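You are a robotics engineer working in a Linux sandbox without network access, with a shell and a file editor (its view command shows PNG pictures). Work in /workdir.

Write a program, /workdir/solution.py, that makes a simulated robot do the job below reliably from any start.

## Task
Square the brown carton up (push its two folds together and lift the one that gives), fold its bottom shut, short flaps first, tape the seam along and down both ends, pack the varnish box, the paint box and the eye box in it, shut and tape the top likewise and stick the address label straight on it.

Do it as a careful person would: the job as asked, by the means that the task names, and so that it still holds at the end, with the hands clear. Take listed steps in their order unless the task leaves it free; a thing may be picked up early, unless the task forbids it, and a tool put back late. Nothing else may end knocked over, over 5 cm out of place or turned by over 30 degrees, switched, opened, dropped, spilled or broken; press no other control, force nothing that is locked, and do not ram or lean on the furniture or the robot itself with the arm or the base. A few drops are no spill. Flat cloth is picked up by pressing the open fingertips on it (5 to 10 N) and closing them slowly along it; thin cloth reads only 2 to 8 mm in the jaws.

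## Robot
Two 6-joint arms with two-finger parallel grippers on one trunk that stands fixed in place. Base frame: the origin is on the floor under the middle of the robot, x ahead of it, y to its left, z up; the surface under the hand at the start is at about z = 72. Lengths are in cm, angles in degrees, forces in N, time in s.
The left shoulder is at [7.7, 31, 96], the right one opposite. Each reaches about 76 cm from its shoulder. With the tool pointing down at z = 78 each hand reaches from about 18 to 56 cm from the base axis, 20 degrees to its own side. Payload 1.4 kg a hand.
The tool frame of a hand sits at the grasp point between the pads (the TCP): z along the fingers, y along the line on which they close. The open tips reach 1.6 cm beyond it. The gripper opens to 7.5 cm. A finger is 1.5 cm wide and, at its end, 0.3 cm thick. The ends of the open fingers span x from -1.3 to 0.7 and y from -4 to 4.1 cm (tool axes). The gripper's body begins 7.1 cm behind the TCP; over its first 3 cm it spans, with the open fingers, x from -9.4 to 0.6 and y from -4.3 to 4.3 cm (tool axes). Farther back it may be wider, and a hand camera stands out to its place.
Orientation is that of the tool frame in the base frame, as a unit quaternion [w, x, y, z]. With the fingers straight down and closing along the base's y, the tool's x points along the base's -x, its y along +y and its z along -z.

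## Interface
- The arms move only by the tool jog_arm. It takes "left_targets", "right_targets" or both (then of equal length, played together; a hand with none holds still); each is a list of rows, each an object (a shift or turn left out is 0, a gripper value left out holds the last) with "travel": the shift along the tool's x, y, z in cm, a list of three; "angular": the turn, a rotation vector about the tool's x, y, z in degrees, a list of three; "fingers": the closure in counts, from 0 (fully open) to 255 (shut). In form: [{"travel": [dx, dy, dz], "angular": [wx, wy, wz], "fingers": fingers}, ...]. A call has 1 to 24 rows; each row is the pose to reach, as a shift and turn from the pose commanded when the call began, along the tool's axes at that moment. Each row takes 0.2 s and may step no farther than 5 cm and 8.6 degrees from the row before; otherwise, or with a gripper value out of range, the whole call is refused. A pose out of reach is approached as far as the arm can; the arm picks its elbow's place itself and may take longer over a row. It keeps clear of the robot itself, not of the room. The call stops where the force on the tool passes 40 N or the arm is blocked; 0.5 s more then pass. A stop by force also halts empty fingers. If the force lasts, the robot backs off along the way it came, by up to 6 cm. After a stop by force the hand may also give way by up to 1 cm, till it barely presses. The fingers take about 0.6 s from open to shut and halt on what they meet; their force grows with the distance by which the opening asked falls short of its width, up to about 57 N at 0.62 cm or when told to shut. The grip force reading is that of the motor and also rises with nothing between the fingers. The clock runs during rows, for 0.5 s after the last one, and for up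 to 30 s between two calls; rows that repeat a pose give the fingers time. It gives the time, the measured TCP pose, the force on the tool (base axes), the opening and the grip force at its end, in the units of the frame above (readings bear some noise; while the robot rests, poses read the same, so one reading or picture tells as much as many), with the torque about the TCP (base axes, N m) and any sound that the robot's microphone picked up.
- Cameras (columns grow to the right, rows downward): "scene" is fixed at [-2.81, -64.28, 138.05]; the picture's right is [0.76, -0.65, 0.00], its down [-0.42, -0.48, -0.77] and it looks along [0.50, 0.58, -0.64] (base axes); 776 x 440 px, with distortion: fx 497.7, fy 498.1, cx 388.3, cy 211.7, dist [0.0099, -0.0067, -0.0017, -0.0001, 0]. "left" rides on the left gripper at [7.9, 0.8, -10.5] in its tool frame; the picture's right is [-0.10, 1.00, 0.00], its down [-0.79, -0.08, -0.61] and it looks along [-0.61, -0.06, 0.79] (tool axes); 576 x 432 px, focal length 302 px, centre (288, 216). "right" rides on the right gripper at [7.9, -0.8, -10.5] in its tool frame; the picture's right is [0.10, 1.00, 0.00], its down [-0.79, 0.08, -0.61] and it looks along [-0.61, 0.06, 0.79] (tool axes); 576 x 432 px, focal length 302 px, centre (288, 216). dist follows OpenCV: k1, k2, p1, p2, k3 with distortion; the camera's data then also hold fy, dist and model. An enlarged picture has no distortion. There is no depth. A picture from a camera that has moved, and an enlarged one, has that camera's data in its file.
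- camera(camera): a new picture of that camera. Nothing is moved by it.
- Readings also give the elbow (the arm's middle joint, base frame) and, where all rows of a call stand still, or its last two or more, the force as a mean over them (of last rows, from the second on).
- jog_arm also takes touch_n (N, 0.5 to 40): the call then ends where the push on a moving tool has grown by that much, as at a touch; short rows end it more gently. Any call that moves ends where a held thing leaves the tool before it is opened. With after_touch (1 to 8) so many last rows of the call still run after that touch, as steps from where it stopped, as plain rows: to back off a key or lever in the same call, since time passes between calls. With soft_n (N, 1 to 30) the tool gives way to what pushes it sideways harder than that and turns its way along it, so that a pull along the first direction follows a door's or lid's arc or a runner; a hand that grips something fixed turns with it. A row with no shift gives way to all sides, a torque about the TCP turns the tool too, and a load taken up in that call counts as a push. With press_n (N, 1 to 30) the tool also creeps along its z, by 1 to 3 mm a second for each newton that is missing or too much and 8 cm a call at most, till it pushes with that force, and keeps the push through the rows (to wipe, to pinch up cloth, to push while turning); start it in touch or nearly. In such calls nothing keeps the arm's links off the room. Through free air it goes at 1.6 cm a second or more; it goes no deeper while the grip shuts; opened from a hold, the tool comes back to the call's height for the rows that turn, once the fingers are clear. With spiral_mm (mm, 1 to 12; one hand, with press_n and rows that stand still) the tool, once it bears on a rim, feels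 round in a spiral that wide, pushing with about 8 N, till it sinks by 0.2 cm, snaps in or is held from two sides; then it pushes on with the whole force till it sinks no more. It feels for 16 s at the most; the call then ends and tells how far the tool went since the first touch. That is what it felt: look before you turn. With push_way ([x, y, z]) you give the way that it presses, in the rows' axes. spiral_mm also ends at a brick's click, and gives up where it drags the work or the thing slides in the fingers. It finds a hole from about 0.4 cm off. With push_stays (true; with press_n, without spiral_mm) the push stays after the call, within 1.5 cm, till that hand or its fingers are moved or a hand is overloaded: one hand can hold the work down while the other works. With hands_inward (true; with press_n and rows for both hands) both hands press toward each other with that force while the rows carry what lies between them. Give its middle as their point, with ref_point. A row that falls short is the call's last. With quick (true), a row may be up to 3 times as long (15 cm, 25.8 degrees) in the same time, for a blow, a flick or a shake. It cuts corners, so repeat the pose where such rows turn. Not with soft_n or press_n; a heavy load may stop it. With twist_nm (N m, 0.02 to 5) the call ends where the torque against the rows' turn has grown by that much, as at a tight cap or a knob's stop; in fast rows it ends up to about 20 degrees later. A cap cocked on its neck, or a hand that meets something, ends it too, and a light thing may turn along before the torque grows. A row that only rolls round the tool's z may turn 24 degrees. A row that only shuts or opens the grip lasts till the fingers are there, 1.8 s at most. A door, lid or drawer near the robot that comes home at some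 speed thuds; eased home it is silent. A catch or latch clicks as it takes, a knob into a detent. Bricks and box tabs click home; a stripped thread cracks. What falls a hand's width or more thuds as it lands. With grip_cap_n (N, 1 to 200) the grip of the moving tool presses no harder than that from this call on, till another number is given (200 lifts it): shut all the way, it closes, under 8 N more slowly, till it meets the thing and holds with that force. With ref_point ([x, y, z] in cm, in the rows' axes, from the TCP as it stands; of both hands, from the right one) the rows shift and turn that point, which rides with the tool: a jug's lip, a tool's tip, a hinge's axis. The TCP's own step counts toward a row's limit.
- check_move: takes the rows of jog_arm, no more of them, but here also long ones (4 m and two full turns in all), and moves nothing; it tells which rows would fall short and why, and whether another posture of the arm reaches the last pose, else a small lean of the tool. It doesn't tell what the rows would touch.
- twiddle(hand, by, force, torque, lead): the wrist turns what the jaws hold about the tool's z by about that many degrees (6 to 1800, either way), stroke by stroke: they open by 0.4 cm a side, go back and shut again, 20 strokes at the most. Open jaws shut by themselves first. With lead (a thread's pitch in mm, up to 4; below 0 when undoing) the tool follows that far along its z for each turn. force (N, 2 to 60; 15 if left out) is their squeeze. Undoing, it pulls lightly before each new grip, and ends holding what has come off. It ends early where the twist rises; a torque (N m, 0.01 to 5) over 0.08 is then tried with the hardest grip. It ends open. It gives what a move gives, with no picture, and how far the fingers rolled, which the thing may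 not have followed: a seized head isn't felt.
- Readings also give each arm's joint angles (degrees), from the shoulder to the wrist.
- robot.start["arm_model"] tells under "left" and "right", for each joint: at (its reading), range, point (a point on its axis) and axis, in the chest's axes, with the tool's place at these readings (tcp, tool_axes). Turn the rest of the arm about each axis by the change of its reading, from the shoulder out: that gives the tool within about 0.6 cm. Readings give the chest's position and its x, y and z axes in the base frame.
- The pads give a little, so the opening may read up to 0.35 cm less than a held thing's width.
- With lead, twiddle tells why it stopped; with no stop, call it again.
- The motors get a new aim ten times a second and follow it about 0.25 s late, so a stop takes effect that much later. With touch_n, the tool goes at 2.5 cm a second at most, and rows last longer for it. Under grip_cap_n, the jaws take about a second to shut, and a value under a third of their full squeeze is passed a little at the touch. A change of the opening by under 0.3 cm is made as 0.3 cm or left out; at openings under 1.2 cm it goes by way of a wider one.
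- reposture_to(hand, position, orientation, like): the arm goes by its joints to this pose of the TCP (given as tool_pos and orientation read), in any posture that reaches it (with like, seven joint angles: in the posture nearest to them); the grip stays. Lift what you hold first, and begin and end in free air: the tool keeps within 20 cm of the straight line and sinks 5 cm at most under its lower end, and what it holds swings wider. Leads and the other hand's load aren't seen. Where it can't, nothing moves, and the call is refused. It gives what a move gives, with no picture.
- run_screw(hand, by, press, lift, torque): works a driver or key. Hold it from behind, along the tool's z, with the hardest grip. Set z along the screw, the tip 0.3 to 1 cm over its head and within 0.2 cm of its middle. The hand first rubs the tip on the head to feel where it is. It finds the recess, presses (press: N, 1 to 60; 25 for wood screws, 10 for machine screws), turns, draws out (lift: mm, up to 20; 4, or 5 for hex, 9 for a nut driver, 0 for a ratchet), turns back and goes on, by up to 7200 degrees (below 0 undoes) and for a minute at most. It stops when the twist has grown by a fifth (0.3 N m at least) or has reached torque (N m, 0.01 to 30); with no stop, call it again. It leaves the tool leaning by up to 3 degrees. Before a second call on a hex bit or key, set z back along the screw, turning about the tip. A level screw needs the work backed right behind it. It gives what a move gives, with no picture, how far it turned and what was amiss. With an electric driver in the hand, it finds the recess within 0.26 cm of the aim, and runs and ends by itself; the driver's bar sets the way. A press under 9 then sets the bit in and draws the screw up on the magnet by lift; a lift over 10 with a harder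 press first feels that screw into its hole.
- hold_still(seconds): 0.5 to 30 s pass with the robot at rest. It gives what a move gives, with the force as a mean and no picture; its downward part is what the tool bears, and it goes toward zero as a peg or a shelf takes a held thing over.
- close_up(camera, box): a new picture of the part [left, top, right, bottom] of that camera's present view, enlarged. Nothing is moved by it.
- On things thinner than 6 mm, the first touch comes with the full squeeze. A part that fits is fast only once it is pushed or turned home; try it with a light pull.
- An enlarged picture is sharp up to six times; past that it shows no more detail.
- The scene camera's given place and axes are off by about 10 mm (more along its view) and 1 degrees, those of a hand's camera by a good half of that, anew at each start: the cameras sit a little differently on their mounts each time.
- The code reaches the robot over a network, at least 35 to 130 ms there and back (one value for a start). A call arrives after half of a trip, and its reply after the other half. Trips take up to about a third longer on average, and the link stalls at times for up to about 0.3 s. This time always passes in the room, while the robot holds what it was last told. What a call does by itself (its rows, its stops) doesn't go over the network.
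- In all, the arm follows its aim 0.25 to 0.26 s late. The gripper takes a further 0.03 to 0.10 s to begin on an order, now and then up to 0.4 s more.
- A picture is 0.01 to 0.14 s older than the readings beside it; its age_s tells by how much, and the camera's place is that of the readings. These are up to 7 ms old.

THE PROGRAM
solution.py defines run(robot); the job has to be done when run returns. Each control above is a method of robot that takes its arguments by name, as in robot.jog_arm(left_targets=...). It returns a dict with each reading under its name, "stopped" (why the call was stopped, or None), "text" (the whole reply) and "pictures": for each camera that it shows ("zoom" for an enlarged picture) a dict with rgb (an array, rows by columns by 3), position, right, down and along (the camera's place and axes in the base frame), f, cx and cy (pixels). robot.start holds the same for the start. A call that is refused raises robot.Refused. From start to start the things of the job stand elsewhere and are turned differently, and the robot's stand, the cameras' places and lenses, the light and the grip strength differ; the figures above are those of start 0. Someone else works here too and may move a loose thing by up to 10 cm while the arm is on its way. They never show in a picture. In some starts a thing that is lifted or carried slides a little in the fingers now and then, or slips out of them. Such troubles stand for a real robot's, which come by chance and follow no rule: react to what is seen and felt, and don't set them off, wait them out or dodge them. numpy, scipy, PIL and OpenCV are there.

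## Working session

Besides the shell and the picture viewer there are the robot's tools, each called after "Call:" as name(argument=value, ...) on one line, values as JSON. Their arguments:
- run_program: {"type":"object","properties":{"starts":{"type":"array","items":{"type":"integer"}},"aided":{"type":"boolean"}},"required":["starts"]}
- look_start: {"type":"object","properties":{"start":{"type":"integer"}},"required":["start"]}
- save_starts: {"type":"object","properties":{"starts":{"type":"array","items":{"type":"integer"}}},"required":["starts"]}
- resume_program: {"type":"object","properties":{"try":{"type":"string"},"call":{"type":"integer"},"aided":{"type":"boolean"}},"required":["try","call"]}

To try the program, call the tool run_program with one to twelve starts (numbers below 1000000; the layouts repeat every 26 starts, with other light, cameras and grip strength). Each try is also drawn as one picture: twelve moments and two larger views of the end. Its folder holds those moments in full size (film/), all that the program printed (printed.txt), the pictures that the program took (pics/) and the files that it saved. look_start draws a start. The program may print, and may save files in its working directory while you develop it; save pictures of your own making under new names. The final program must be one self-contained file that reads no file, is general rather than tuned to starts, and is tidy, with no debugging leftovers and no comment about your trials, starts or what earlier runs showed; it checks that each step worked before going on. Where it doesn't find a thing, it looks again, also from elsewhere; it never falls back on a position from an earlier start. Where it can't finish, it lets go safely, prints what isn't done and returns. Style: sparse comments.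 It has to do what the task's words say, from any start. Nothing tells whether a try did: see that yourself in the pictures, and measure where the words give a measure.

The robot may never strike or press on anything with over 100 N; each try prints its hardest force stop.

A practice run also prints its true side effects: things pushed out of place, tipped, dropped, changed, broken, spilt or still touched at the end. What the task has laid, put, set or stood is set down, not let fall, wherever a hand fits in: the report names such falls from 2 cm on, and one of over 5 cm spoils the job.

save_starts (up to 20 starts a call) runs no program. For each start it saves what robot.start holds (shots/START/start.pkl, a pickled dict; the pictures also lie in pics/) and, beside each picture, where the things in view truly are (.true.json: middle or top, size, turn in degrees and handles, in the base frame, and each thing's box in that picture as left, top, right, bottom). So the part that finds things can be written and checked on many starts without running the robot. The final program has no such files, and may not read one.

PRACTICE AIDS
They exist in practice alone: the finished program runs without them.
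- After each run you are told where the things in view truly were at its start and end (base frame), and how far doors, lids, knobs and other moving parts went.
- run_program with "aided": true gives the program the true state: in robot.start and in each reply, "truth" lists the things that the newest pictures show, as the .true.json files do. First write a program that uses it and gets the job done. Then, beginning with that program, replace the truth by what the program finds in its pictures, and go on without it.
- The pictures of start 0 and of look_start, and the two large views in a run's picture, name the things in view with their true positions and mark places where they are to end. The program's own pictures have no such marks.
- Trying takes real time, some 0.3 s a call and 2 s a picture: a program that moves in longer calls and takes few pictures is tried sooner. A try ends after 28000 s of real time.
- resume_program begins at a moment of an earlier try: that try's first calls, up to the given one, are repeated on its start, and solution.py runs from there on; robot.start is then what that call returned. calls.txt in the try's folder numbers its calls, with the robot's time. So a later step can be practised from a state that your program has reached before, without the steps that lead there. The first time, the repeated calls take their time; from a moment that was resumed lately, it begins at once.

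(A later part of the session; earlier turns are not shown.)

```bash
cd /workdir && cat src/h_fold.py; cat dev.py; cat tools/b.py tools/dry.py exp/j1.py
```

```text
# ---------------------------------------------------- squaring and folding

# Each hand meets its fold with the corner of one fingertip, at the height that makes the right fold give.
FOLD_GAPS = dict(left=0.2, right=1.25)
FOLD_POINTS = {h: vec(0, -SIDE[h] * (FOLD_GAPS[h] / 2 + 0.3), 1.6) for h in HANDS}
FOLD_LEANS = {h: rot(X, lean) @ rot(Y, -3) @ DOWN for h, lean in dict(left=-26, right=29).items()}
FLANK = np.array([(0.6, 0.7, -3.4), (0.6, -0.7, -3.4), (-4.6, 0.7, -3.4), (-4.6, -0.7, -3.4)]) - END
HEEL, POINT = vec(-9.4, 0, -6.9), vec(-1.25, 0, 1.6)
PALM = (HEEL + POINT) / 2


def at_fold(hand, y, z):
    return tip_at(vec(-1, y, z), FOLD_LEANS[hand], FOLD_POINTS[hand])


def flanks(H, Rs):
    """The most and the least that the closed fingers' sides lean inward from a hinge frame's z."""
    local = FLANK @ np.swapaxes(H[:3, :3].T @ Rs, 1, 2)
    slopes = angle(local[..., 0], local[..., 2])
    return slopes.max(1), slopes.min(1)


def on_flap(H, R, flank, a, lift=0.0):
    """The pose in which the fingers bear on a flap that is folded by a."""
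    f = np.maximum(flank, a)
    back = np.interp(a, (0, 90, 110), (2.0, 2.3, 2.7))
    return tip_at(apply(H, FLAP * vec(sin(a), 0, cos(a)) - back * vec(sin(f), 0, cos(f)) + (0.4 + lift) * vec(-cos(f), 0, sin(f))), R, END)


class Folder(Mover):
    def opening_place(self):
        """Where the flat carton, as it is turned now, can be opened by both hands."""
        dx, dy = grid(np.arange(-10, 7), np.arange(-14, 21))
        frames = shifted(self.flat.at, vec(dx, dy, 0))
        keys = dict(left=[at_fold('left', 20, 0.4), at_fold('left', 17, 0.4)], right=[at_fold('right', *p) for p in ((-20.5, 1), (-3, 15.5), (8, 11))])
        for h in HANDS:
            keys[h].append(tip_at(vec(0, 7 + 11 * SIDE[h], 7.85), tip_grips(h, 26, 42, 0), END))
        cost = np.hypot(dx, dy) / 4 + 4 * (np.hypot(dx, dy) > 0) + np.maximum(1.5 - self.flat.gaps(frames, self.clutter(self.flat, *self.boxes)), 0) ** 2 * 4
        cost += np.maximum(self.edge + 8 - frames[:, 0, 3], 0) ** 2
        return frames[best_path({h: frames[:, None] @ np.array(keys[h]) for h in HANDS}, cost, 1, self.clutter(self.flat, *self.boxes), margin=1.5)[0]]

    def look_at_flat(self):
        views = self.views_of(self.flat.at[:3, 3])
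        if not self.flat.track(views) and not self.flat.find(views, self.clutter(self.flat)):
            self.search(self.flat)

    def drag_flat(self, goal):
        Rs = leanings(np.arange(0, 41, 10))
        spots = apply(np.array([self.flat.at, goal]), vec(0, 6, 1.0))
        paths = np.stack([tip_at(p, Rs, END) for p in (spots[0] + 5 * Z, *spots, spots[1] + 5 * Z)], 1)
        path = paths[self.choose('right', paths, 5 * (1 + Rs[:, 2, 2]), 0, self.clutter(self.flat))]
        self.right.point = END
        self.go('right', path[0], 0)
        self.line({'right': path[1]}, {'right': -5 * Z}, step=1.5, rest=1)
        self.line({'right': path[2]}, {'right': -5 * Z + 2 * unit(spots[1] - spots[0])}, step=1, rest=1)
        self.line({'right': path[3]})
        self.flat.at = goal

    def open_flat(self, force):
        """Push the two folds together, lift the right one and take it over until the creases have yielded. True if it gave."""
        K, arms = self.flat.at, self.arms
        across = K[:3, 1]
        at = lambda left, right: dict(left=K @ at_fold('left', *left), right=K @ at_fold('right', *right))
        here = lambda: [apply(inv(K), arms[h].tip)[1:] for h in HANDS]
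        squeeze = lambda f, down: dict(left=-f * across - (3 + f / 4) * Z, right=f * across - down * Z)
        for h in HANDS:
            arms[h].point = FOLD_POINTS[h]
        self.bring(at((20, 7), (-20.5, 7)), FOLD_GAPS)
        self.line(at((20, 2), (-20.5, 3)))
        self.line(at((20, -0.5), (-20.5, 0.1)), step=1, rest=1)
        left, right = here()
        self.line(at((16.5, left[1] - 0.6), (-16.5, right[1] - 0.5)), step=1, rest=1)
        left, right = here()
        self.line(at(left, right), squeeze(12, 2), rest=1)
        self.line(at(left, right + (0, 3)), squeeze(14, 0), step=0.7, rest=1)
        for f in range(16, force + 1, 2):
            self.line(at(left, right + (0, 3)), squeeze(f, 0), rest=1)
        left, crease = here()[0], vec(here()[1][0] + 15 * cos(17), right[1] - 0.5)
        radius = lambda a: 15 * vec(-cos(a), sin(a))
        for a, f in ((24, 14), (35, 10), (50, 8), (65, 6), (80, 5)):
            self.line(at(left, crease + radius(a)), squeeze(f, f * a / 70), step=1.5)
            if norm(here()[1] - crease - radius(a)) > 2.2:
                self.line({h: arm.at for h, arm in arms.items()})
                self.line({h: shifted(arm.aim, 4 * SIDE[h] * across + 3 * Z) for h, arm in arms.items()})
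                return False
        crease = here()[1] - radius(87)
        push = lambda a: dict(right=K[:3, 1:3] @ (0.2 * radius(a + 90) - 0.7 * radius(a)) if a < 115 else -9 * Z)
        self.line({'right': at(left, crease + radius(87))['right']}, push(87))
        for away in ((1.5, 7), (12, 20)):
            self.line({'left': at(left + away, crease)['left']})
        for a in (100, 112, 124, 137):
            self.line({'right': at(left, crease + radius(a))['right']}, push(a), step=1.2)
        for a, out in ((115, 1.02), (98, 1.3)):
            self.line({'right': at(left, crease + out * radius(a))['right']}, step=1.5)
        x, y, _ = apply(K, vec(0, left[0] - 12.3, 0))
        self.carton, self.flat.at = Carton(x, y, heading(K[:3, 0]), skew=-9, lying=True), None
        return True

    def square_up(self):
        place = self.station(max(37, self.edge + 8.5), -14, 5, (15, 16))
        for force in (20, 24, 28):
            for _ in range(3):
                goal = self.opening_place()
                self.clear([block(goal @ pose(vec(-4, 5, 0)), (40, 58, 20)), block(flat(**place) @ pose(vec(-4, 0, 0)), (40, 54, 20))])
                if apart(goal, self.flat.at)[0] > 0.5:
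                    self.drag_flat(goal)
                self.look_at_flat()
                if apart(goal, self.flat.at)[0] < 2.5:
                    break
            if self.open_flat(force):
                self.look()
                return place
            self.look_at_flat()
        raise Halt('the folds do not give')

    def stand_square(self, place):
        """Turn the carton bottom up, and leave it square enough for its flaps to fold."""
        self.carry(Carton(**place), 0.7)
        for _ in range(4):
            carton = self.look()
            if abs(carton.skew) < 3.5 and apart(carton.at, flat(**place))[0] < 4:
                return
            self.carry(Carton(**place), 1.5 if carton.skew < 3 else 0)

    def plan_fold(self, hand, name, end, avoid=(), slope=52):
        """The hand's orientation for folding a flap, and the lean of its flank."""
        H, Rs = self.carton.hinge(name), leanings(np.arange(0, 65, 8))
        flank, back = flanks(H, Rs)
        paths = np.stack([on_flap(H, Rs, flank, a, lift) for a, lift in ((0, 3), (0, 0), (end / 3, 0), (end / 1.5, 0), (end, 0), (end / 2, 3.5))], 1)
        cost = ((flank - slope) / 10) ** 2 + (np.maximum(-55 - back, 0) / 5) ** 2
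        i = self.choose(hand, paths, cost, 0, [*self.clutter(), *avoid, *self.carton.flap_blocks(name)], self.carton.blocks(()), 1.5)
        return lambda a, lift=0.0: on_flap(H, Rs[i], flank[i], a, lift), flank[i]

    def plan_backing(self, hand, name, avoid):
        """Poses before and at the top of a wall, where a fingertip keeps the carton from sliding."""
        H, Rs = self.carton.hinge(name), leanings(np.arange(0, 73, 8))
        paths = np.stack([tip_at(apply(H, vec(-d, 0, -1.0 if getattr(self.carton, name) < 20 else -1.8)), Rs, END) for d in (3.5, 0.4)], 1)
        cost = (np.maximum(flanks(H, Rs)[0] + 12, 0) / 5) ** 2
        return paths[self.choose(hand, paths, cost, 0, self.clutter() + avoid, self.carton.blocks(), 1.5)]

    def push_flap(self, hand, name, track, flank, end, backed=True):
        """Take a flap round with as much force as it needs. Gives the angle reached."""
        arm, holder, Q = self.arms[hand], self.arms[OTHER[hand]], self.carton.hinge(name)[:3, :3]
        angles = np.arange(0, 125)
        tips = apply(np.array([track(a) for a in angles]), END)
        now, force, most = norm(tips - arm.tip).argmin(), 4.5, 9 if backed else 5.5
        for _ in range(20):
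            goal = min(now + 15, end)
            lean = np.clip(goal - 5, flank, 92)
            push = force * Q @ vec(cos(lean), 0, -sin(lean))
            back = -Q[:, 0] * max(push @ Q[:, 0] - 1, 0) if backed else holder.force
            self.line({hand: track(goal), holder.hand: holder.aim}, {hand: push, holder.hand: back}, step=1, rest=1)
            now = norm(tips - arm.tip).argmin()
            if now > end - 6 or (force >= most and goal - now > 6):
                break
            force = np.clip(force + 0.12 * (goal - now - 3), 3.5, most)
        return now

    def fold(self, hand, name, end):
        """Fold a flap while the other hand backs the opposite wall."""
        holder = OTHER[hand]
        track, flank = self.plan_fold(hand, name, end)
        backing = self.plan_backing(holder, OTHER[name], swept(hand, [track(a) for a in (0, 45, end)]))
        start = max(getattr(self.carton, name) - 10, 0)
        self.left.point = self.right.point = END
        self.bring({hand: track(start, 3), holder: backing[0]}, dict(left=0, right=0))
        self.line({hand: track(start), holder: backing[1]}, step=1)
        reached = self.push_flap(hand, name, track, flank, end)
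        for a, lift in ((0.9, 0.5), (0.7, 1), (0.45, 3.5)):
            self.line({hand: track(a * reached, lift), holder: backing[1]}, step=1.2)
        self.line({holder: backing[0]})
        self.carton = replace(self.carton, **{name: 0.53 * reached})

    def palm(self):
        """The right hand's poses above and on both short flaps, which its fingertip and its heel hold down."""
        x, lean = grid(np.arange(1.5, 3.1, 0.5), np.arange(-10, 21, 5))
        along = unit(POINT - HEEL)
        Rs = rot(Y, lean) @ rot(Z, 180) @ np.stack([-Y, -along, np.cross(Y, along)])
        paths = np.stack([self.carton.rim @ tip_at(vec(x, 0, z), Rs, PALM) for z in (9, 4, 0)], 1)
        long_flaps = replace(self.carton, left=90, right=90).flap_blocks(None)[:2]
        return paths[self.choose('right', paths, (lean / 8) ** 2 + (x - 2.2) ** 2, 0, self.clutter(), long_flaps, 0.8)]

    def trap_short_flaps(self):
        """Hold the short flaps down and bring the near flap over their edges."""
        above, touching, down = self.palm()
        self.carton = replace(start := self.carton, left=95, right=95)
        track, flank = self.plan_fold('left', 'near', 50, swept('right', [down])[6:], 25)
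        self.carton, self.left.point, self.right.point = start, END, PALM
        self.bring(dict(left=track(0, 3), right=above), dict(left=0, right=0))
        self.line({'right': touching}, {'right': -1 * Z}, step=1.2)
        self.line({'right': down}, {'right': -10 * Z}, step=0.7, rest=2)
        self.line({'left': track(0)}, step=1)
        reached = self.push_flap('left', 'near', track, flank, 54, False)
        for a, lift in ((0.7, 0.5), (0.4, 3.5)):
            self.line({'left': track(a * reached, lift)}, step=1.2)
        self.line({'right': above}, step=1.2)
        self.carton = replace(start, left=82, right=82, near=0.53 * reached)

    def shut(self):
        """Fold the short flaps, then the long ones over them, so far that they stay."""
        for _ in range(12):
            c = self.look(*HINGES)
            if min(c.left, c.right) < 48:
                name = 'right' if c.right < 48 else 'left'
                self.fold(name, name, 110)
            elif min(c.left, c.right) < 76:
                self.trap_short_flaps()
            elif c.near < 32:
                self.fold('left', 'near', 90)
            elif c.far < 32:
                self.fold('right', 'far', 90)
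            else:
                return
        raise Halt('the flaps do not stay folded')


# ---- development only
import pickle, time, traceback, dataclasses
np.set_printoptions(precision=2, suppress=True, linewidth=190)
DRY = globals().get("DRY", False)
G = dict(n=0, truth={}, gauge=pose(), mem={}, clock=0)


def print(*a):
    with open('out.txt', 'a') as f:
        f.write(' '.join(str(x) for x in a) + '\n')


def patch(cls):
    def deco(f):
        old = getattr(cls, f.__name__)
        setattr(cls, f.__name__, lambda s, *a, **k: f(s, old, *a, **k))
    return deco


def state_of(g):
    arms = {h: {k: (v.name if k == 'held' and v else v) for k, v in vars(a).items()} for h, a in g.arms.items()}
    plain = {k: v for k, v in vars(g).items() if k in ('mounts', 'greys', 'edge', 'home', 'label')}
    return dict(G={k: G[k] for k in ('n', 'gauge', 'mem', 'clock')}, errors=dict(ERRORS), arms=arms, plain=plain, things={n: t.at for n, t in g.things.items()},
                carton=g.carton and dataclasses.asdict(g.carton))


def restore(g, st):
    G.update(st['G']); ERRORS.update(st['errors']); vars(g).update(st['plain'])
    for h, a in st['arms'].items():
        vars(g.arms[h]).update(a, held=g.things.get(a['held']))
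    for n, at in st['things'].items():
        g.things[n].at = at
    g.carton = st['carton'] and Carton(**st['carton'])


def note(g, cam=None, stage=None):
    if DRY:
        return
    r = {k: v for k, v in G['last'].items() if k not in ('pictures', 'text')} if cam else {}
    pics = {c: {k: v for k, v in p.items() if k != 'rgb'} for c, p in G['last'].get('pictures', {}).items()} if cam else {}
    with open('log.pkl', 'ab') as f:
        pickle.dump(dict(state_of(g), n=G['n'], r=r, pics=pics, cam=cam, stage=stage), f)


@patch(Rig)
def call(g, old, name, **k):
    r = G['last'] = old(g, name, **k)
    G['n'] += 1
    G['clock'] = r.get('clock', G['clock'])
    if r.get('truth'):
        G['now'] = {t['name'].replace('brown carton ', ''): t for t in r['truth']}
        G['truth'].update(G['now'])
    if r.get('stopped'):
        print('STOP', G['n'], r['stopped'][:130], [f.name for f in traceback.extract_stack() if f.name not in ('<lambda>', 'call', 'follow')][-4:])
    if name in ('camera', 'close_up'):
        note(g, k['camera'])
    return r


_best = best_path


def best_path(paths, *a, **k):
    i, score = _best(paths, *a, **k)
    if score > (6 if DRY else 12):
        print('  score %.0f' % score, list(paths), [f.name for f in traceback.extract_stack() if f.name not in ('<lambda>', 'choose', 'best_path')][-2:],
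              *[int(inverse(h, p[i])[1].min()) for h, p in paths.items()], *[clearance(h, inverse(h, p[i])[0], *a[1:5]).round(1) for h, p in paths.items()],
              *['z', next(iter(paths.values()))[i][0, :3, 2], 'x', next(iter(paths.values()))[i][0, :3, 0]] * DRY)
    return i, score


@patch(Rig)
def travel(g, old, hand, *a, **k):
    try:
        old(g, hand, *a, **k)
    finally:
        if g.lack > 0.8:
            print('  lack %.1f' % g.lack, hand, [f.name for f in traceback.extract_stack() if f.name not in ('<lambda>', 'travel')][-3:])


def show(g, tag='', hands=HANDS):
    for h in hands:
        a = g.arms[h]
        print('   ', G['n'], tag, h[0], a.tip, 'err', a.tip - apply(a.aim, a.point), 'felt', a.felt().round(1), 'gap', a.gap)


def true_frames():
    T, o = G['truth'], {}
    for n, k, d in (('leaflet', 'leaflet', 90), ('label feeder', 'address label', 90), ('tape gun', 'red tape gun', 0), *[(b, b, 0) for b in BOXES]):
        if k in T:
            o[n] = flat(*T[k]['centre'][:2], T[k]['yaw'] + d) @ pose(vec(2.6 * (n == 'label feeder'), 0, 0))
    if 'inside' in T:
        o['flat carton'] = flat(*T['inside']['top'][:2], T['inside']['yaw'] + 90) @ pose(vec(4.5, -7.5, 0))
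    return o


def true_carton():
    """Text on the carton's true state, in the program's frame."""
    t = G.get('now', {})
    th = next((t[k]['now'] for k in ('right wall', 'left wall') if k in t), 180 - t['back wall']['now'] if 'back wall' in t else 90)
    d, n = vec(0, -cos(th), sin(th)) * 15, vec(0, sin(th), cos(th)) * 0.175
    mid = dict(front=vec(0, 0, 0.175), left=vec(0, 10.5, 0.35) + d / 2 + n, right=vec(0, -10.5, 0.35) + d / 2 - n, back=vec(0, 0, 0.525) + d)
    P = [(vec(-4.5, 0, 7.8), t['inside']['top'])] if 'inside' in t else []
    for w, m in mid.items():
        k = 'brown carton' if w == 'front' else w + ' wall'
        if k in t:
            P.append((m, t[k]['centre']))
        for e, s in (('bottom', -1), ('top', 1)):
            if f'{w} {e} flap' in t:
                P.append((m + X * s * (5.1 if w in ('front', 'back') else 4.7), t[f'{w} {e} flap']['pivot']))
    if len(P) < 3:
        return None, 'unseen'
    A, B = np.array([p[0] for p in P]), np.array([p[1] for p in P], float)
    R = Rotation.align_vectors(B - B.mean(0), A - A.mean(0))[0].as_matrix()
    K = G['gauge'] @ pose(B.mean(0) - R @ A.mean(0), R)
    C = apply(K, d / 2 + 0.35 * Z)
    return pose(C, K[:3, :3]), '(%.1f %.1f z%.1f) yaw %.1f skew %.1f up %.2f ' % (*C, heading(K[:3, 1]) - 90, th - 90, K[2, 0]) + ' '.join(sorted(
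        '%s%s=%.0f' % (n.split()[-2][0].upper(), n[0], v['now']) for n, v in t.items() if 'flap' in n and abs(v['now']) > 2.5))


def tell(g, tag, cam='scene'):
    """A picture for the truth's sake."""
    if not DRY and G['truth']:
        g.call('camera', camera=cam)
        print('   ', G['n'], tag, true_carton()[1])


def text(c):
    return '(%.1f %.1f) yaw %.1f skew %.1f n%.0f f%.0f l%.0f r%.0f' % (c.x, c.y, c.yaw, c.skew, c.near, c.far, c.left, c.right)


@patch(Carton)
def fitted(c, old, *a, **k):
    if DRY:
        return c, 1
    t0 = time.process_time()
    new, like = old(c, *a, **k)
    print(G['n'], 'SEEN', text(new), 'like %.2f %.0fs' % (like, time.process_time() - t0), '| TRUE', true_carton()[1] if G['truth'] else '')
    return new, like


@patch(Thing)
def match(t, old, *a, **k):
    if DRY:
        return True
    ok = old(t, *a, **k)
    true = true_frames().get(t.name)
    if not G['mem'].get('surveyed'):
        return ok
    err = '' if true is None or not ok else inv(G['gauge'] @ true) @ t.at
    print(G['n'], 'seen', t.name, ok, np.round(t.quality, 2), '' if isinstance(err, str) else 'err %.1f %.1f yaw %.1f' % (*err[:2, 3], wrap(heading(err[:3, 0]), 180)))
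    return ok


@patch(World)
def survey(g, old):
    old(g)
    G['mem']['surveyed'] = True
    true = true_frames()
    names = [n for n in true if n != 'leaflet']
    if names:
        A, B = np.array([true[n][:3, 3] for n in names]), np.array([g.things[n].at[:3, 3] for n in names])
        a, b = A - A.mean(0), B - B.mean(0)
        R = rot(Z, angle(np.cross(a, b)[:, 2].sum(), (a * b).sum()))
        G['gauge'] = pose(B.mean(0) - R @ A.mean(0), R)
    print('edge', g.edge, *['%s(%.0f,%.0f,%.0f)' % (n[:4], *t.at[:2, 3], heading(t.at[:3, 0])) +
                            ('e%.1f' % apart(G['gauge'] @ true[n], t.at)[0] if n in true else '') for n, t in g.things.items()])


for _cls, _name in [(Mover, 'carry'), (Mover, 'pick'), (Mover, 'release'), (Folder, 'drag_flat'), (Folder, 'open_flat'), (Folder, 'fold'), (Folder, 'trap_short_flaps'), (World, 'search')]:
    def _wrap(old=getattr(_cls, _name), name=_name):
        def f(g, *a, **k):
            print(G['n'], '>', name, *[text(x) if isinstance(x, Carton) else x.name if isinstance(x, Thing) else x[:2, 3].round(1) if np.shape(x) == (4, 4) else x
                                      for x in a if np.ndim(x) == 0 or np.shape(x) == (4, 4)])
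            return old(g, *a, **k)
        return f
    setattr(_cls, _name, _wrap())


def staged(cls, stages):
    def run(robot):
        g = G['g'] = cls(robot)
        G['truth'] = {t['name'].replace('brown carton ', ''): t for t in robot.start.get('truth') or []}
        first = 0
        if STATE:
            st = pickle.loads(bytes.fromhex(STATE))
            restore(g, st)
            first = [n for n, _ in stages].index(st['stage'])
        try:
            for name, step in stages[first:]:
                print('==', name, 'call', G['n'], 't', G['clock'])
                note(g, stage=name)
                step(g)
            print('== end call', G['n'], 't', G['clock'])
            note(g, stage='end')
        except Exception as e:
            print('HALT' if isinstance(e, Halt) else 'CRASH', repr(e), [(f.name, f.lineno) for f in traceback.extract_tb(e.__traceback__) if f.name not in ('<lambda>', 'f')][1:])
    return run
import sys,pickle,glob
# usage: b.py exp.py [try stage [as-stage]]
st=''
if len(sys.argv)>2:
    d=glob.glob(f'/workdir/runs/{sys.argv[2]}*')[0]
    f=open(d+'/log.pkl','rb')
    while True:
        e=pickle.load(f)
        if e['stage']==sys.argv[3]: break
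    e['stage']=sys.argv[-1]
    st=pickle.dumps(e).hex();print(d.split('/')[-1],'call',e['n'])
src=''.join(open(f).read() for f in sorted(glob.glob('/workdir/src/*.py')))+f"\nSTATE='{st}'\n"+open('/workdir/dev.py').read()
for p in sys.argv[1].split(','): src+='\n'+open('/workdir/'+p).read()
open('/workdir/solution.py','w').write(src)
compile(src,'s','exec')
"""dry.py layouts [v]: kinematic dry run of solution.py (hands go exactly to their aims) to catch Halts."""
import os;os.environ['OMP_NUM_THREADS']=os.environ['OPENBLAS_NUM_THREADS']='1'
import sys,pickle,json,glob,traceback,time,types
from multiprocessing import Pool
src=open('/workdir/solution.py').read()
def one(s):
    start=pickle.load(open(f'/workdir/shots/{s}/start.pkl','rb'));start.pop('truth',None)
    os.makedirs(f'/tmp/dry{s}',exist_ok=True);os.chdir(f'/tmp/dry{s}')
    for f in glob.glob('*'): os.remove(f)
    mod=types.ModuleType('sol');sys.modules['sol']=mod;M=vars(mod);M['DRY']=True;exec(compile(src,'/workdir/solution.py','exec'),M)
    n=[0,0,0];np=M['np']
    def call(self,name,**a):
        n[0]+=1;M['G']['n']+=1;n[1]+=len(a.get('left_targets') or a.get('right_targets') or [])
        for h,arm in self.arms.items():
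            arm.angles=arm.q
            for r in a.get(h+'_targets',[]):
                if 'fingers' in r: arm.gap=max(7.5*(1-r['fingers']/255),arm.held.width if arm.held else M['G'].get('width',0))
        M['G']['width']=0
        return dict(stopped=None,text='')
    M['Rig'].call=call
    def picture(self,*a,**k): n[2]+=1
    M['World'].picture=picture
    old=M['Mover'].still_there
    og=M['Rig'].grip
    def still(self,hand,thing): M['G']['thing']=thing;n[2]+=2;return True
    def grip(self,hand,gap,*a,**k):
        if gap==0 and 'thing' in M['G']: M['G']['width']=M['G'].pop('thing').width
        return og(self,hand,gap,*a,**k)
    M['Mover'].still_there=still;M['Rig'].grip=grip
    def survey(g):
        F,g.edge=pickle.load(open('/workdir/cache/layouts.pkl','rb'))[s]
        for k,T in F.items(): g.things[k].at=T@M['pose']((0,-7.5*(k=='flat carton'),0))
        for a in g.arms.values(): a.angles=M['REST'];a.restart()
    M['World'].survey=survey
    for k,f in M.get('DRY_PATCHES',{}).items(): setattr(M['Job'],k,f)
    t=time.time()
    M['run'](types.SimpleNamespace(start=start,Refused=Exception))
    out=open('out.txt').read().splitlines()
    if len(sys.argv)<3: out=[l for l in out if l.startswith(('  score','  lack','HALT','CRASH')) or 'drag' in l]
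    return f'--- {s} calls {n[0]} rows {n[1]} pics {n[2]} cpu {time.time()-t:.0f}\n'+'\n'.join(l[:220] for l in out)
L=range(26) if sys.argv[1]=='all' else [int(x)%26 for x in sys.argv[1].split(',')]
with Pool(2,maxtasksperchild=1) as p:
    for r in p.imap(one,L): print(r.strip(),flush=True)
Job = Folder
def s_square(g): G['mem']['place'] = g.square_up()
run = staged(Job, [('survey', lambda g: g.survey()), ('square', s_square), ('stand', lambda g: g.stand_square(G['mem']['place'])), ('shut', lambda g: g.shut())])
```

```bash
cd /workdir && cat src/d_sight.py src/e_fit.py
```

```text
# ------------------------------------------------------------------- sight

def corners(low, high):
    return vec(*grid(*zip(low, high)))


def arm_hulls(hand, q, gap):
    """Point sets whose hulls cover the gripper, and those that cover the rest of the arm."""
    T, at, ways = chain(hand, q)
    finger = np.concatenate([corners((-1.5, -0.25, 1), (0.9, 0.55, 1.85)), corners((-5, -0.25, -5), (0.9, 2.9, -4)), corners((-9.5, -0.25, -7), (0.9, 2, -6))])
    gripper = [(finger + Y * gap / 2) * (1, s, 1) for s in (-1, 1)] + [corners((-10, -5.5, -10), (1.6, 5.5, -6.3))]
    rods = [(apply(T, a), apply(T, b), r) for a, b, r in BODY_RODS[3:]] + link_rods(hand, at, ways) + [(at[0] - 6 * Z, at[2], 5.0)]
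    return [apply(T, P) for P in gripper], [rod_hull(*rod) for rod in rods]


def rod_hull(a, b, radius):
    T, half, _ = rod_block(a, b, 0)
    return apply(inv(T), corners(-half - radius, half + radius))


class View:
    """A picture without distortion, the pose of its camera, and where the robot hides the room."""

    def __init__(self, camera, picture, arms):
        self.camera, self.f, self.centre = camera, picture['f'], vec(picture['cx'], picture['cy']) - 0.5
        self.rgb = np.ascontiguousarray(picture['rgb'], np.uint8)
        if picture.get('dist') is not None:
            lens = lambda fy: np.array([[self.f, 0, self.centre[0]], [0, fy, self.centre[1]], [0, 0, 1]])
            self.rgb = cv2.undistort(self.rgb, lens(picture['fy']), np.asarray(picture['dist'], float), None, lens(self.f))
        self.reported = pose(picture['position'], Rotation.from_matrix(np.transpose([picture[k] for k in ('right', 'down', 'along')])).as_matrix())
        self.arms = {h: (arm.angles, arm.gap, arm.load) for h, arm in arms.items()}
        if camera in HANDS:
            self.mount = inv(arms[camera].reported) @ self.reported

    def place(self, mounts):
        given, error = mounts[self.camera]
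        self.pose = self.reported @ error
        if self.camera in HANDS:
            self.q = ideal_inverse(self.camera, self.reported @ inv(given))[0]
            self.pose = forward(self.camera, self.q) @ given @ error
        hulls = [corners((-27, -42, 86), (13, 42, 90.5))]
        for h, (q, gap, load) in self.arms.items():
            gripper, rest = arm_hulls(h, q, gap)
            hulls += gripper + rest * (h != self.camera) + [rod_hull(*apply(forward(h, q), [a, b]), r) for a, b, r in load]
        self.free = self.cover(hulls) == 0
        return self

    def project(self, P):
        d = (P - self.pose[:3, 3]) @ self.pose[:3, :3]
        return d[..., :2] / np.maximum(d[..., 2:], 0.5) * self.f + self.centre, d[..., 2]

    def cover(self, hulls):
        mask = np.zeros(self.rgb.shape[:2], np.uint8)
        for P in hulls:
            px, depth = self.project(np.concatenate([P, ((P + P[:, None]) / 2).reshape(-1, 3)]))
            if (depth > 1).any():
                cv2.fillConvexPoly(mask, cv2.convexHull(px[depth > 1].round().astype(np.int32)), 1)
        return mask

    def sample(self, image, P):
        """The image's values at these points, and which of them are in view."""
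        px, depth = self.project(P)
        size = vec(*self.free.shape[::-1]) - 1
        u, v = np.moveaxis(np.clip(px, 0, size).round().astype(int), -1, 0)
        return image[v, u], self.free[v, u] & (depth > 1) & ((px >= 0) & (px <= size)).all(-1)


# ------------------------------------------------------------- calibration

ARM_SPREAD = np.repeat([1, 2.5, 1.5, 1, 0.5, 0.5], 3)
SPREAD = np.concatenate([ARM_SPREAD, ARM_SPREAD, (1, 1, 1.5, 1, 1, 1)])


def features(view):
    keep = cv2.erode(view.free.astype(np.uint8), np.ones((9, 9), np.uint8))
    points, looks = cv2.SIFT_create(1500, contrastThreshold=0.02, enable_precise_upscale=True).detectAndCompute(cv2.cvtColor(view.rgb, cv2.COLOR_RGB2GRAY), keep)
    if len(points) < 2:
        return np.tile(Z, (2, 1)), np.zeros((2, 128), np.float32)
    xy = (np.array([p.pt for p in points]) - view.centre) / view.f
    return unit(vec(*xy.T, 1)), np.sqrt(looks / looks.sum(1, keepdims=True))


def matches(A, B, first, second, slack, ratio):
    """Features of two pictures that look alike and fit the cameras' poses A and B."""
    t, a, b = unit(A[:3, 3] - B[:3, 3]), first[0] @ A[:3, :3].T, second[0] @ B[:3, :3].T
    possible = (np.abs(unit(np.cross(t, a)) @ b.T) < slack) & (b @ t > (a @ t)[:, None] - slack)
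    D = np.where(possible, 2 - 2 * first[1] @ second[1].T, 4)
    i, j, (best, next_best) = np.arange(len(D)), D.argmin(1), np.partition(D, 1, 1)[:, :2].T
    i = i[(D.argmin(0)[j] == i) & (best < ratio ** 2 * next_best) & (best < 0.3)]
    if slack > 0.05 and len(i) >= 10:
        rays = first[0][i], second[0][j[i]]
        agree = cv2.findEssentialMat(*(r[:, :2] / r[:, 2:] for r in rays), EYE, cv2.RANSAC, 0.999, 1 / 300)[1]
        i = i[:0] if agree is None else i[agree[:, 0] > 0]
    i = i[:len(i) * (len(i) >= 10)]
    return i, j[i]


def triangulate(C, rays, track, weights):
    """The points that the rays of each track meet in, and the rays' misses in pixels."""
    way, eye = np.einsum('nij,nj->ni', C[:, :3, :3], rays), C[:, :3, 3]
    across, near = EYE - way[:, :, None] * way[:, None], np.ones(len(way))
    total = coo_matrix((weights, (track, np.arange(len(way))))).tocsr()
    for _ in range(2):
        A = (total @ (across.reshape(-1, 9) * near[:, None])).reshape(-1, 3, 3) + 1e-10 * EYE
        points = np.linalg.solve(A, (total @ (np.einsum('nij,nj->ni', across, eye) * near[:, None]))[..., None])[..., 0]
        d = np.einsum('nji,nj->ni', C[:, :3, :3], points[track] - eye)
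        near = 1 / np.maximum((d * d).sum(1), 100)
    return points, (d[:, :2] / np.maximum(d[:, 2:], 5) - rays[:, :2] / rays[:, 2:]) * 300


def calibrate(views, mounts):
    """Bundle adjustment of the arms' and cameras' errors. Gives the points that were seen."""
    found = [features(v) for v in views]
    first = np.cumsum([0] + [len(rays) for rays, _ in found])
    owner, rays = np.repeat(np.arange(len(views)), np.diff(first)), np.concatenate([rays for rays, _ in found])
    reported = np.array([v.reported for v in views])

    def adopt(x):
        mounts['scene'] = None, motion(x[-6:])
        C = reported @ mounts['scene'][1]
        for h, y in zip(HANDS, x[:-6].reshape(2, -1)):
            ERRORS[h] = pose(SHOULDER[h]) @ motion(y[6:12]) @ pose(-SHOULDER[h]), y[:6]
            mounts[h] = mounts[h][0], motion(y[12:])
            own = [v.camera == h for v in views]
            C[own] = forward(h, np.array([v.q for v in views if v.camera == h])) @ mounts[h][0] @ mounts[h][1]
        return C

    x = 0 * SPREAD
    for slack, ratio, scales in ((0.25, 0.8, (30, 20, 12, 8, 5, 3, 2)), (0.012, 0.7, (3, 2, 1.5, 1)), (0.006, 0.7, (1.5, 1, 1))):
        C = adopt(x)
        links = np.concatenate([np.array(matches(C[i], C[j], found[i], found[j], slack, ratio)) + first[[i, j], None]
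                                for i in range(len(views)) for j in range(i) if norm(C[i, :3, 3] - C[j, :3, 3]) > 3], 1)
        label = connected_components(coo_matrix((np.ones(links.shape[1]), tuple(links)), (first[-1],) * 2), directed=False)[1]
        length, distinct = np.bincount(label), np.bincount(np.unique(label * 100 + owner) // 100)
        keep = ((length == distinct) & (length >= 2 + (slack < 0.05)))[label]
        if keep.sum() < 200:
            raise Halt('the cameras see too little to calibrate the arms')
        track, weights = np.unique(label[keep], return_inverse=True)[1], np.ones(keep.sum())
        for scale in scales:
            solve = lambda x: triangulate(adopt(x)[owner[keep]], rays[keep], track, weights ** (slack < 0.05))
            for _ in range(3):
                weights = (1 + (norm(solve(x)[1]) / scale) ** 2) ** -(1.0 + (scale < 2))
            points, miss = solve(x)
            w = np.repeat(np.sqrt(weights), 2) / scale
            J = np.stack([(solve(x + d)[1] - miss).ravel() * w * 1000 for d in np.eye(len(x)) / 1000], 1)
            x = x - np.linalg.solve(J.T @ J + np.diag(SPREAD ** -2.0), J.T @ (miss.ravel() * w) + x / SPREAD ** 2)
    adopt(x)
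    return points[np.bincount(track, weights) > 2.5]


# ----------------------------------------------------------- model fitting

# Log red over green, log blue over green and log brightness, against the table's grey; then their spreads.
COLOURS = dict(card=(0.21, -0.33, -0.2, 0.06, 0.09, 0.5), purple=(0.22, 0.45, -0.1, 0.12, 0.2, 0.5), salmon=(0.38, -0.17, 0.05, 0.1, 0.07, 0.4),
               teal=(-0.55, 0.03, -0.1, 0.22, 0.05, 0.5), red=(0.95, -0.15, -0.6, 0.2, 0.15, 0.5), orange=(0.45, -0.75, -0.4, 0.12, 0.2, 0.5),
               white=(0.02, -0.06, 0.5, 0.06, 0.08, 0.14), dark=(-0.04, 0.03, -1.1, 0.12, 0.12, 0.35), grey=(0, 0, -0.1, 0.06, 0.08, 0.25),
               wall=(0.07, -0.24, 0.35, 0.04, 0.08, 0.3), floor=(0.08, -0.38, -0.4, 0.04, 0.1, 0.4), green=(-0.19, -0.18, -0.1, 0.06, 0.07, 0.4),
               blue=(-0.28, 0.17, -0.1, 0.08, 0.06, 0.4))


def tones(rgb):
    L = np.log(rgb.astype(np.float32) + 6)
    return np.stack([L[..., 0] - L[..., 1], L[..., 2] - L[..., 1], L.mean(-1)], -1)


def table_grey(views):
    points = vec(*grid(np.arange(30, 64, 1.5), np.arange(-66, 36, 1.5), [TABLE]))
    seen = np.concatenate([values[ok] for values, ok in (v.sample(tones(v.rgb), points) for v in views)])
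    grey = np.median(seen, 0) * Z
    for reach in (0.2, 0.12, 0.08):
        near = seen[norm((seen - grey) * (1, 1, 0.2)) < reach]
        grey = np.median(near, 0) if len(near) > 20 else grey
    return grey.astype(np.float32)


def likeness(tone, colour, unsure=()):
    """From 1 where a pixel has that colour to -1 where it has another, but 0 for the unsure ones."""
    cost = {n: (((tone - np.float32(c[:3])) / np.float32(c[3:])) ** 2).sum(-1) for n, c in COLOURS.items()}
    rival = np.minimum(np.min([c for n, c in cost.items() if n != colour], 0), 14)
    odds = np.clip((rival - cost[colour]) / 4, -1, 1)
    for n in unsure:
        odds = np.where(cost[n] <= rival, np.maximum(odds, 0), odds)
    return odds


class Patch:
    """The part of a view round some points, at about `grain` cm a pixel, ready to score outlines against."""

    def __init__(self, view, points, colours, grain, hidden):
        px, depth = view.project(points)
        self.view, self.zoom = view, max(1, round(grain * view.f / max(np.median(depth), 10)))
        size = np.array(view.free.shape[::-1])
        self.low = np.clip(px.min(0) - 6, 0, size - 4 * self.zoom).astype(int)
        self.size = np.maximum((np.minimum(px.max(0) + 6, size) - self.low) // self.zoom, 4).astype(int)
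        (u0, v0), (u1, v1) = self.low, self.low + self.size * self.zoom
        shrink = lambda image: cv2.resize(image[v0:v1, u0:u1].astype(np.float32), self.size, interpolation=cv2.INTER_AREA)
        tone, free = tones(cv2.GaussianBlur(shrink(view.rgb), (0, 0), 0.6)), shrink(view.free & (view.cover(hidden) == 0)) > 0.99
        self.cm = self.zoom * np.median(depth) / view.f
        self.odds = [(likeness(tone - view.grey, *c) * free).astype(np.float32) for c in colours]
        self.free, self.edges = free.astype(np.float32), []
        for axis in (0, 1):
            step = norm(np.diff(tone, axis=axis))
            step = step / (0.02 + cv2.GaussianBlur(step, (0, 0), 2.5))
            self.edges.append((step - cv2.GaussianBlur(step, (0, 0), 5) - 0.1) * (free[1:] & free[:-1] if axis == 0 else free[:, 1:] & free[:, :-1]))

    def drawn(self, faces, ranks):
        """Maps of face numbers for N sets of faces. Faces seen from behind come first, then those seen from outside."""
        px = ((self.view.project(faces)[0] - self.low + 0.5) / self.zoom - 0.5) * 16
        facing = np.sign((np.cross(faces[:, :, 1] - faces[:, :, 0], faces[:, :, 2] - faces[:, :, 1]) * (self.view.pose[:3, 3] - faces[:, :, 0])).sum(-1))
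        for polygons, order in zip(np.clip(px, -1e6, 1e6).round().astype(np.int32), np.argsort(facing * ranks, 1).tolist()):
            ids = np.zeros(self.size[::-1], np.uint8)
            for k in order:
                cv2.fillConvexPoly(ids, polygons[k], k + 1, cv2.LINE_8, 4)
            yield ids

    def score(self, parts):
        total = lambda image, mask: cv2.sumElems(cv2.copyTo(image, mask))[0]
        return sum(np.array([total(odds, ids) * self.cm ** 2 + 0.5 * self.cm * (total(self.edges[0], ids[1:] ^ ids[:-1]) + total(self.edges[1], ids[:, 1:] ^ ids[:, :-1]))
                             for ids in self.drawn(*part)]) for odds, part in zip(self.odds, parts))

    def areas(self, parts):
        """How many square cm of a model are in view, and the sum of their likeness."""
        masks = [next(self.drawn(*part)) > 0 for part in parts]
        return sum(vec(self.free[m].sum(), odds[m].sum()) for m, odds in zip(masks, self.odds)) * self.cm ** 2


def fit(views, model, colours, guess, spread, grains=(0.6, 0.15), tries=300, hidden=(), scan=()):
    """The parameters with which a model best matches the views, the area of it in view and its mean likeness there."""
    rng = np.random.default_rng(0)
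    guess, spread = np.array(guess, float), np.array(spread, float)
    best, cloud = guess, guess + spread * rng.uniform(-2, 2, (tries, len(guess)))
    for grain in grains:
        points = np.concatenate([faces.reshape(-1, 3) for faces, _ in model(cloud[:100])])
        points = np.concatenate([points + d for d in corners((-1, -1, -1), (1, 1, 1))])
        patches = [Patch(v, points, colours, grain, hidden) for v in views]

        def scores(P):
            parts = model(P)
            return sum(p.score(parts) for p in patches) - 0.5 * (((P - guess) / np.maximum(spread, 1e-9)) ** 2).sum(1)

        for turn in range(8):
            cloud = np.concatenate([cloud, [best]])
            elite = cloud[np.argsort(-scores(cloud))[:14]]
            best = elite[0]
            if turn == 3:
                for k in scan:
                    row = np.tile(best, (41, 1))
                    row[1:, k] = guess[k] + spread[k] * np.linspace(-2, 2, 40)
                    moved = row[scores(row).argmax()] - best
                    best, elite = best + moved, elite + moved
            a, b = elite[rng.integers(0, 14, (2, 70))]
            cloud = elite[rng.integers(0, 3 + 4 * (turn < 2), 70)] + rng.uniform(0.2, 0.9, (70, 1)) * (a - b)
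            cloud += rng.normal(size=cloud.shape) * np.minimum(spread, 6 * grain * 0.7 ** turn * steps(model, best)) * rng.uniform(0, 0.5, (70, 1))
        cloud = best + rng.normal(size=cloud.shape) * np.minimum(spread, 0.7 * grain * steps(model, best))
    area, like = sum(p.areas(model(best[None])) for p in patches)
    return best, area, like / max(area, 1)


def steps(model, x):
    """For each parameter, the change that moves the model's outline by 1 cm."""
    moves = [norm(faces[:-1] - faces[-1]).max((1, 2)) for faces, _ in model(x + np.eye(len(x) + 1, len(x)) * 0.01)]
    return 0.01 / np.maximum(np.max(moves, 0), 1e-6)


def showing(views, point, count):
    """The views that show the surroundings of a point best."""
    around = point + corners((-3, -3, 0), (3, 3, 2))
    worth = [v.sample(v.free, around)[1].mean() ** 2 * v.f * (v.pose[2, 3] - point[2]) / norm(v.pose[:3, 3] - point) ** 2 for v in views]
    return [views[i] for i in np.argsort(worth)[::-1][:count] if worth[i] > 0]


def locate(views, colour, height, radius, ruled_out=()):
    """Where on the table the views agree most on a colour."""
    points = vec(*np.meshgrid(np.arange(10.0, 82), np.arange(-80.0, 55), indexing='ij'), TABLE + height)
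    votes, seen = np.zeros((2,) + points.shape[:2])
    for v in views:
        tone, ok = v.sample(tones(v.rgb) - v.grey, points)
        votes, seen = votes + ok * (likeness(tone, *colour) + 0.5), seen + ok
    votes = (votes / (seen + 0.5)) * (distance(points[:, :, None], 0, ruled_out) > 0)
    return points.reshape(-1, 3)[cv2.GaussianBlur(votes, (0, 0), radius).argmax()]


# ------------------------------------------------------------------ shapes

def placed(T, faces):
    return faces @ np.swapaxes(T[:, None, :3, :3], -1, -2) + T[:, None, None, :3, 3]


def cuboid(low, high):
    return corners(low, high)[np.array([(0, 1, 3, 2), (4, 6, 7, 5), (0, 4, 5, 1), (2, 3, 7, 6), (0, 2, 6, 4), (1, 5, 7, 3)])]


def discs(x, y, radius, *heights):
    around = np.arange(0, 360, 18)
    return np.array([vec(x + radius * cos(around), y + radius * sin(around), z) for z in heights])


class Thing:
    """A rigid thing, in a frame on the table under it: coloured parts to know it by, and bounds to keep off."""

    def __init__(self, name, low, high, parts=(), sign=None, yaws=None, bounds=None, **handling):
        self.name, self.low, self.high, self.sign, self.yaws = name, vec(*low), vec(*high), sign, yaws
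        vars(self).update(handling)
        self.bounds = bounds or (pose((self.low + self.high) / 2), self.high - self.low)
        self.faces, self.colours = [p[0] for p in parts], [p[1:] for p in parts]
        self.at = None

    def model(self, frames):
        return lambda P: [(placed(frames(P), faces), 1 + np.arange(len(faces)) / 99) for faces in self.faces]

    def block(self):
        return block(self.at @ self.bounds[0], self.bounds[1])

    def hull(self):
        return apply(self.at, corners(self.low, self.high))

    def gaps(self, frames, blocks):
        """How far it would stand from the blocks in each of these frames."""
        outline = vec(*grid(*(np.linspace(a, b, math.ceil((b - a) / 2.5) + 1) for a, b in zip(self.low[:2], self.high[:2])), [self.high[2] / 2]))
        return distance(apply(frames[:, None], outline), 0, blocks)

    def match(self, views, frames, guess, spread, least, **options):
        P, area, like = fit(views, self.model(frames), self.colours, guess, spread, **options)
        self.quality = area, like
        found = area > 0.4 * np.prod((self.high - self.low)[:2]) and like > least
        if found:
            self.at = frames(P[None])[0]
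        return found

    def find(self, views, others=(), lift=0.0, spot=None):
        """Look for it all over the table. True if it was found."""
        part, (x, y, height), radius = self.sign
        if spot is None:
            spot = locate(views, self.colours[part], height, radius, others)
        views = showing(views, spot, 7)
        frames = lambda P: flat(P[:, 0], P[:, 1], P[:, 2], TABLE + P[:, 3]) @ pose(vec(-x, -y, 0))
        return bool(views) and self.match(views, frames, (*spot[:2], self.yaws[0], 0), (radius / 2, radius / 2, self.yaws[1] / 2, lift), 0.25)

    def track(self, views, hidden=()):
        """Look for it near where it was."""
        last = self.at
        return self.match(views, lambda P: last @ flat(*P.T, 0), (0, 0, 0), (1.5, 1.5, 8), 0.4, hidden=hidden)


def box(name, colour, *size):
    low, high = vec(-size[0] / 2, -size[1] / 2, 0), vec(size[0] / 2, size[1] / 2, size[2])
    rods = [(vec(1.5 - size[0] / 2, 0, size[2] / 2), vec(size[0] / 2 - 1.5, 0, size[2] / 2), size[1] / 2 + 0.3)]
    return Thing(name, low, high, [(cuboid(low, high), colour, ('white', 'wall'))], (0, (0, 0, size[2] * 0.7), 2), (0, 90),
                 width=size[1], grip_height=max(2.6, size[2] - 1.1), squeeze=10, weight=0.5, rods=rods)


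GUN_RODS = [(vec(3.4, 0.8, 2.9), vec(1.6, 0.4, 2.9), 2.9), (vec(-14.5, -1.7, 2.9), vec(-2.5, -1.7, 2.9), 1.9), (vec(8, -2.5, 2.9), vec(13, -4.5, 2.9), 2.6),
            *((vec(3.4 + 3 * cos(a), 0.8 + 3 * sin(a), 2.9), vec(3.4 + 3 * cos(a + 120), 0.8 + 3 * sin(a + 120), 2.9), 2.9) for a in (0, 120, 240))]


def things():
    slope = pose(vec(-9.65, 0, 0), rot(Y, 26.8))
    found = [Thing('flat carton', (-12.55, -18.1, 0), (12.55, 18.1, 1.2), [(cuboid((-12.55, -18.1, 0), (12.55, 18.1, 1.05)), 'card')], (0, (0, 0, 1), 8), (0, 50)),
             Thing('leaflet', (-9.65, -21, 0), (9.65, 21, 26.5), [(apply(slope, cuboid((0, -21, 0), (0, 21, 29.7))[:1]), 'white', ('card', 'wall', 'orange'))],
                   (0, (-3, 0, 13), 8), (0, 30), (slope @ pose(vec(3, 0, 13)), (9, 43, 34))),
             Thing('label feeder', (-8.3, -6, 0), (5.9, 6, 7.5), [(cuboid((-8.3, -3.8, 7.5), (3.1, 3.8, 7.5))[5:], 'white', ('grey', 'dark')),
                                                                 (cuboid((-5, -6, 0), (5.9, 6, 7.3)), 'dark', ('white',))], (1, (0, 0, 3), 4), (0, 50)),
             Thing('tape gun', (-15.35, -6.25, 0), (15.35, 6.25, 5.8), [(cuboid((-15.35, -2.8, 1), (-2.5, -0.65, 4.7)), 'red'), (discs(3.4, 0.8, 5.45, 0.6, 5.3), 'orange', ('red',))],
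                   (1, (3.4, 0.8, 3), 4), (0, 180), width=2.16, squeeze=200, weight=5.4, rods=GUN_RODS),
             box('varnish box', 'purple', 10.5, 4.3, 4.3), box('paint box', 'salmon', 9, 5, 3.2), box('eye box', 'teal', 6.2, 4, 2.8)]
    return {t.name: t for t in found}


def front_edge(views):
    """The x of the table's edge, from where the floor ends."""
    points = vec(*np.meshgrid(np.arange(8, 48, 0.25), np.arange(-60.0, 25), indexing='ij'), TABLE)
    floor, seen = np.zeros((2, len(points)))
    for v in views:
        tone, ok = v.sample(tones(v.rgb) - v.grey, points)
        on_table = np.maximum(likeness(tone, 'grey'), likeness(tone, 'card')) > 0
        floor, seen = floor + (ok & ~on_table).sum(1), seen + ok.sum(1)
    return points[np.cumsum((floor - 0.45 * seen) / (seen + 20)).argmax(), 0, 0]


def levelling(places):
    """The motion that brings the plane through the things' feet to the table's height."""
    middle = places.mean(0)
    A = np.concatenate([vec(1, *(places - middle)[:, :2].T), np.diag([0, 12, 12])])
    rise, by_x, by_y = np.linalg.lstsq(A, np.r_[places[:, 2] - TABLE, 0, 0, 0], rcond=None)[0]
    return pose(middle) @ motion(vec(0, 0, -rise, *np.degrees([-by_y, by_x, 0]))) @ pose(-middle)


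# Each wall's upper crease: its place from the middle of the tube, the way inward, and half its length.
HINGES = dict(near=(-7.7, 0, 5.1, 0, 10.5), far=(7.7, 0, 5.1, 180, 10.5), left=(0, 10.7, 4.7, -90, 7.5), right=(0, -10.7, 4.7, 90, 7.5))
FLAP = 7.5


@dataclass(frozen=True)
class Carton:
    """The opened carton. It stands on its lower flaps, or lies with its upper flaps toward the robot. Flap angles count from open."""
    x: float
    y: float
    yaw: float
    skew: float = 0.0
    near: float = 0.0
    far: float = 0.0
    left: float = 0.0
    right: float = 0.0
    lower: float = 0.0
    lying: bool = False

    @property
    def at(self):
        return flat(self.x, self.y, self.yaw)

    @property
    def middle(self):
        if self.lying:
            return self.at @ pose(vec(0, 0, 0.35 + 7.5 * cos(self.skew)), rot(Y, -90))
        return self.at @ pose(vec(0, 0, 5.3 if self.lower else 12.6))

    @property
    def rim(self):
        return self.middle @ pose(5.1 * Z)

    def hinge(self, name):
        """A frame on a flap's crease, with x inward and z along the open flap."""
        x, y, z, inward, _ = HINGES[name]
        return self.middle @ flat(x * cos(self.skew), y + x * sin(self.skew), inward + self.skew * (x == 0), z)

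    def panels(self, name):
        """A wall and its two flaps, each as the frame of its middle, its half sizes and its rank in the drawing order."""
        H, (_, _, z, _, half) = self.hinge(name), HINGES[name]
        rank = 1 + (name not in HANDS)
        return [(H @ pose(-z * Z), vec(0, half + 0.3, z), 3),
                (H @ spin(Y, getattr(self, name)) @ pose(FLAP / 2 * Z), vec(0, half - 0.4, FLAP / 2), rank),
                (H @ pose(-2 * z * Z) @ spin(Y, -self.lower) @ pose(-FLAP / 2 * Z), vec(0, half - 0.4, FLAP / 2), rank)]

    def blocks(self, flaps=HINGES):
        return [block(T, 2 * half + 0.4 * X) for name in HINGES for k, (T, half, _) in enumerate(self.panels(name)) if k != 1 or name in flaps]

    def flap_blocks(self, but):
        return [block(T, 2 * half + 0.4 * X) for T, half, _ in (self.panels(name)[1] for name in HINGES if name != but)]

    def fitted(self, views, spreads, hidden=()):
        """The carton with these of its numbers fitted to the views, and how well it matches them."""
        quad = np.array([(0, -1, -1), (0, -1, 1), (0, 1, 1), (0, 1, -1)])

        def model(P):
            panels = [p for name in HINGES for p in replace(self, **dict(zip(spreads, P.T))).panels(name)]
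            return [(np.stack([apply(T[:, None], quad * half - 0.15 * X) for T, half, _ in panels], 1), np.array([rank + k / 99 for k, (_, _, rank) in enumerate(panels)]))]

        P, area, like = fit(views, model, [('card', ('orange', 'white'))], [getattr(self, n) for n in spreads], list(spreads.values()), (0.7, 0.35, 0.18),
                            hidden=hidden, scan=[k for k, n in enumerate(spreads) if n in HINGES])
        return replace(self, **dict(zip(spreads, P))), like * (area > 150)
```

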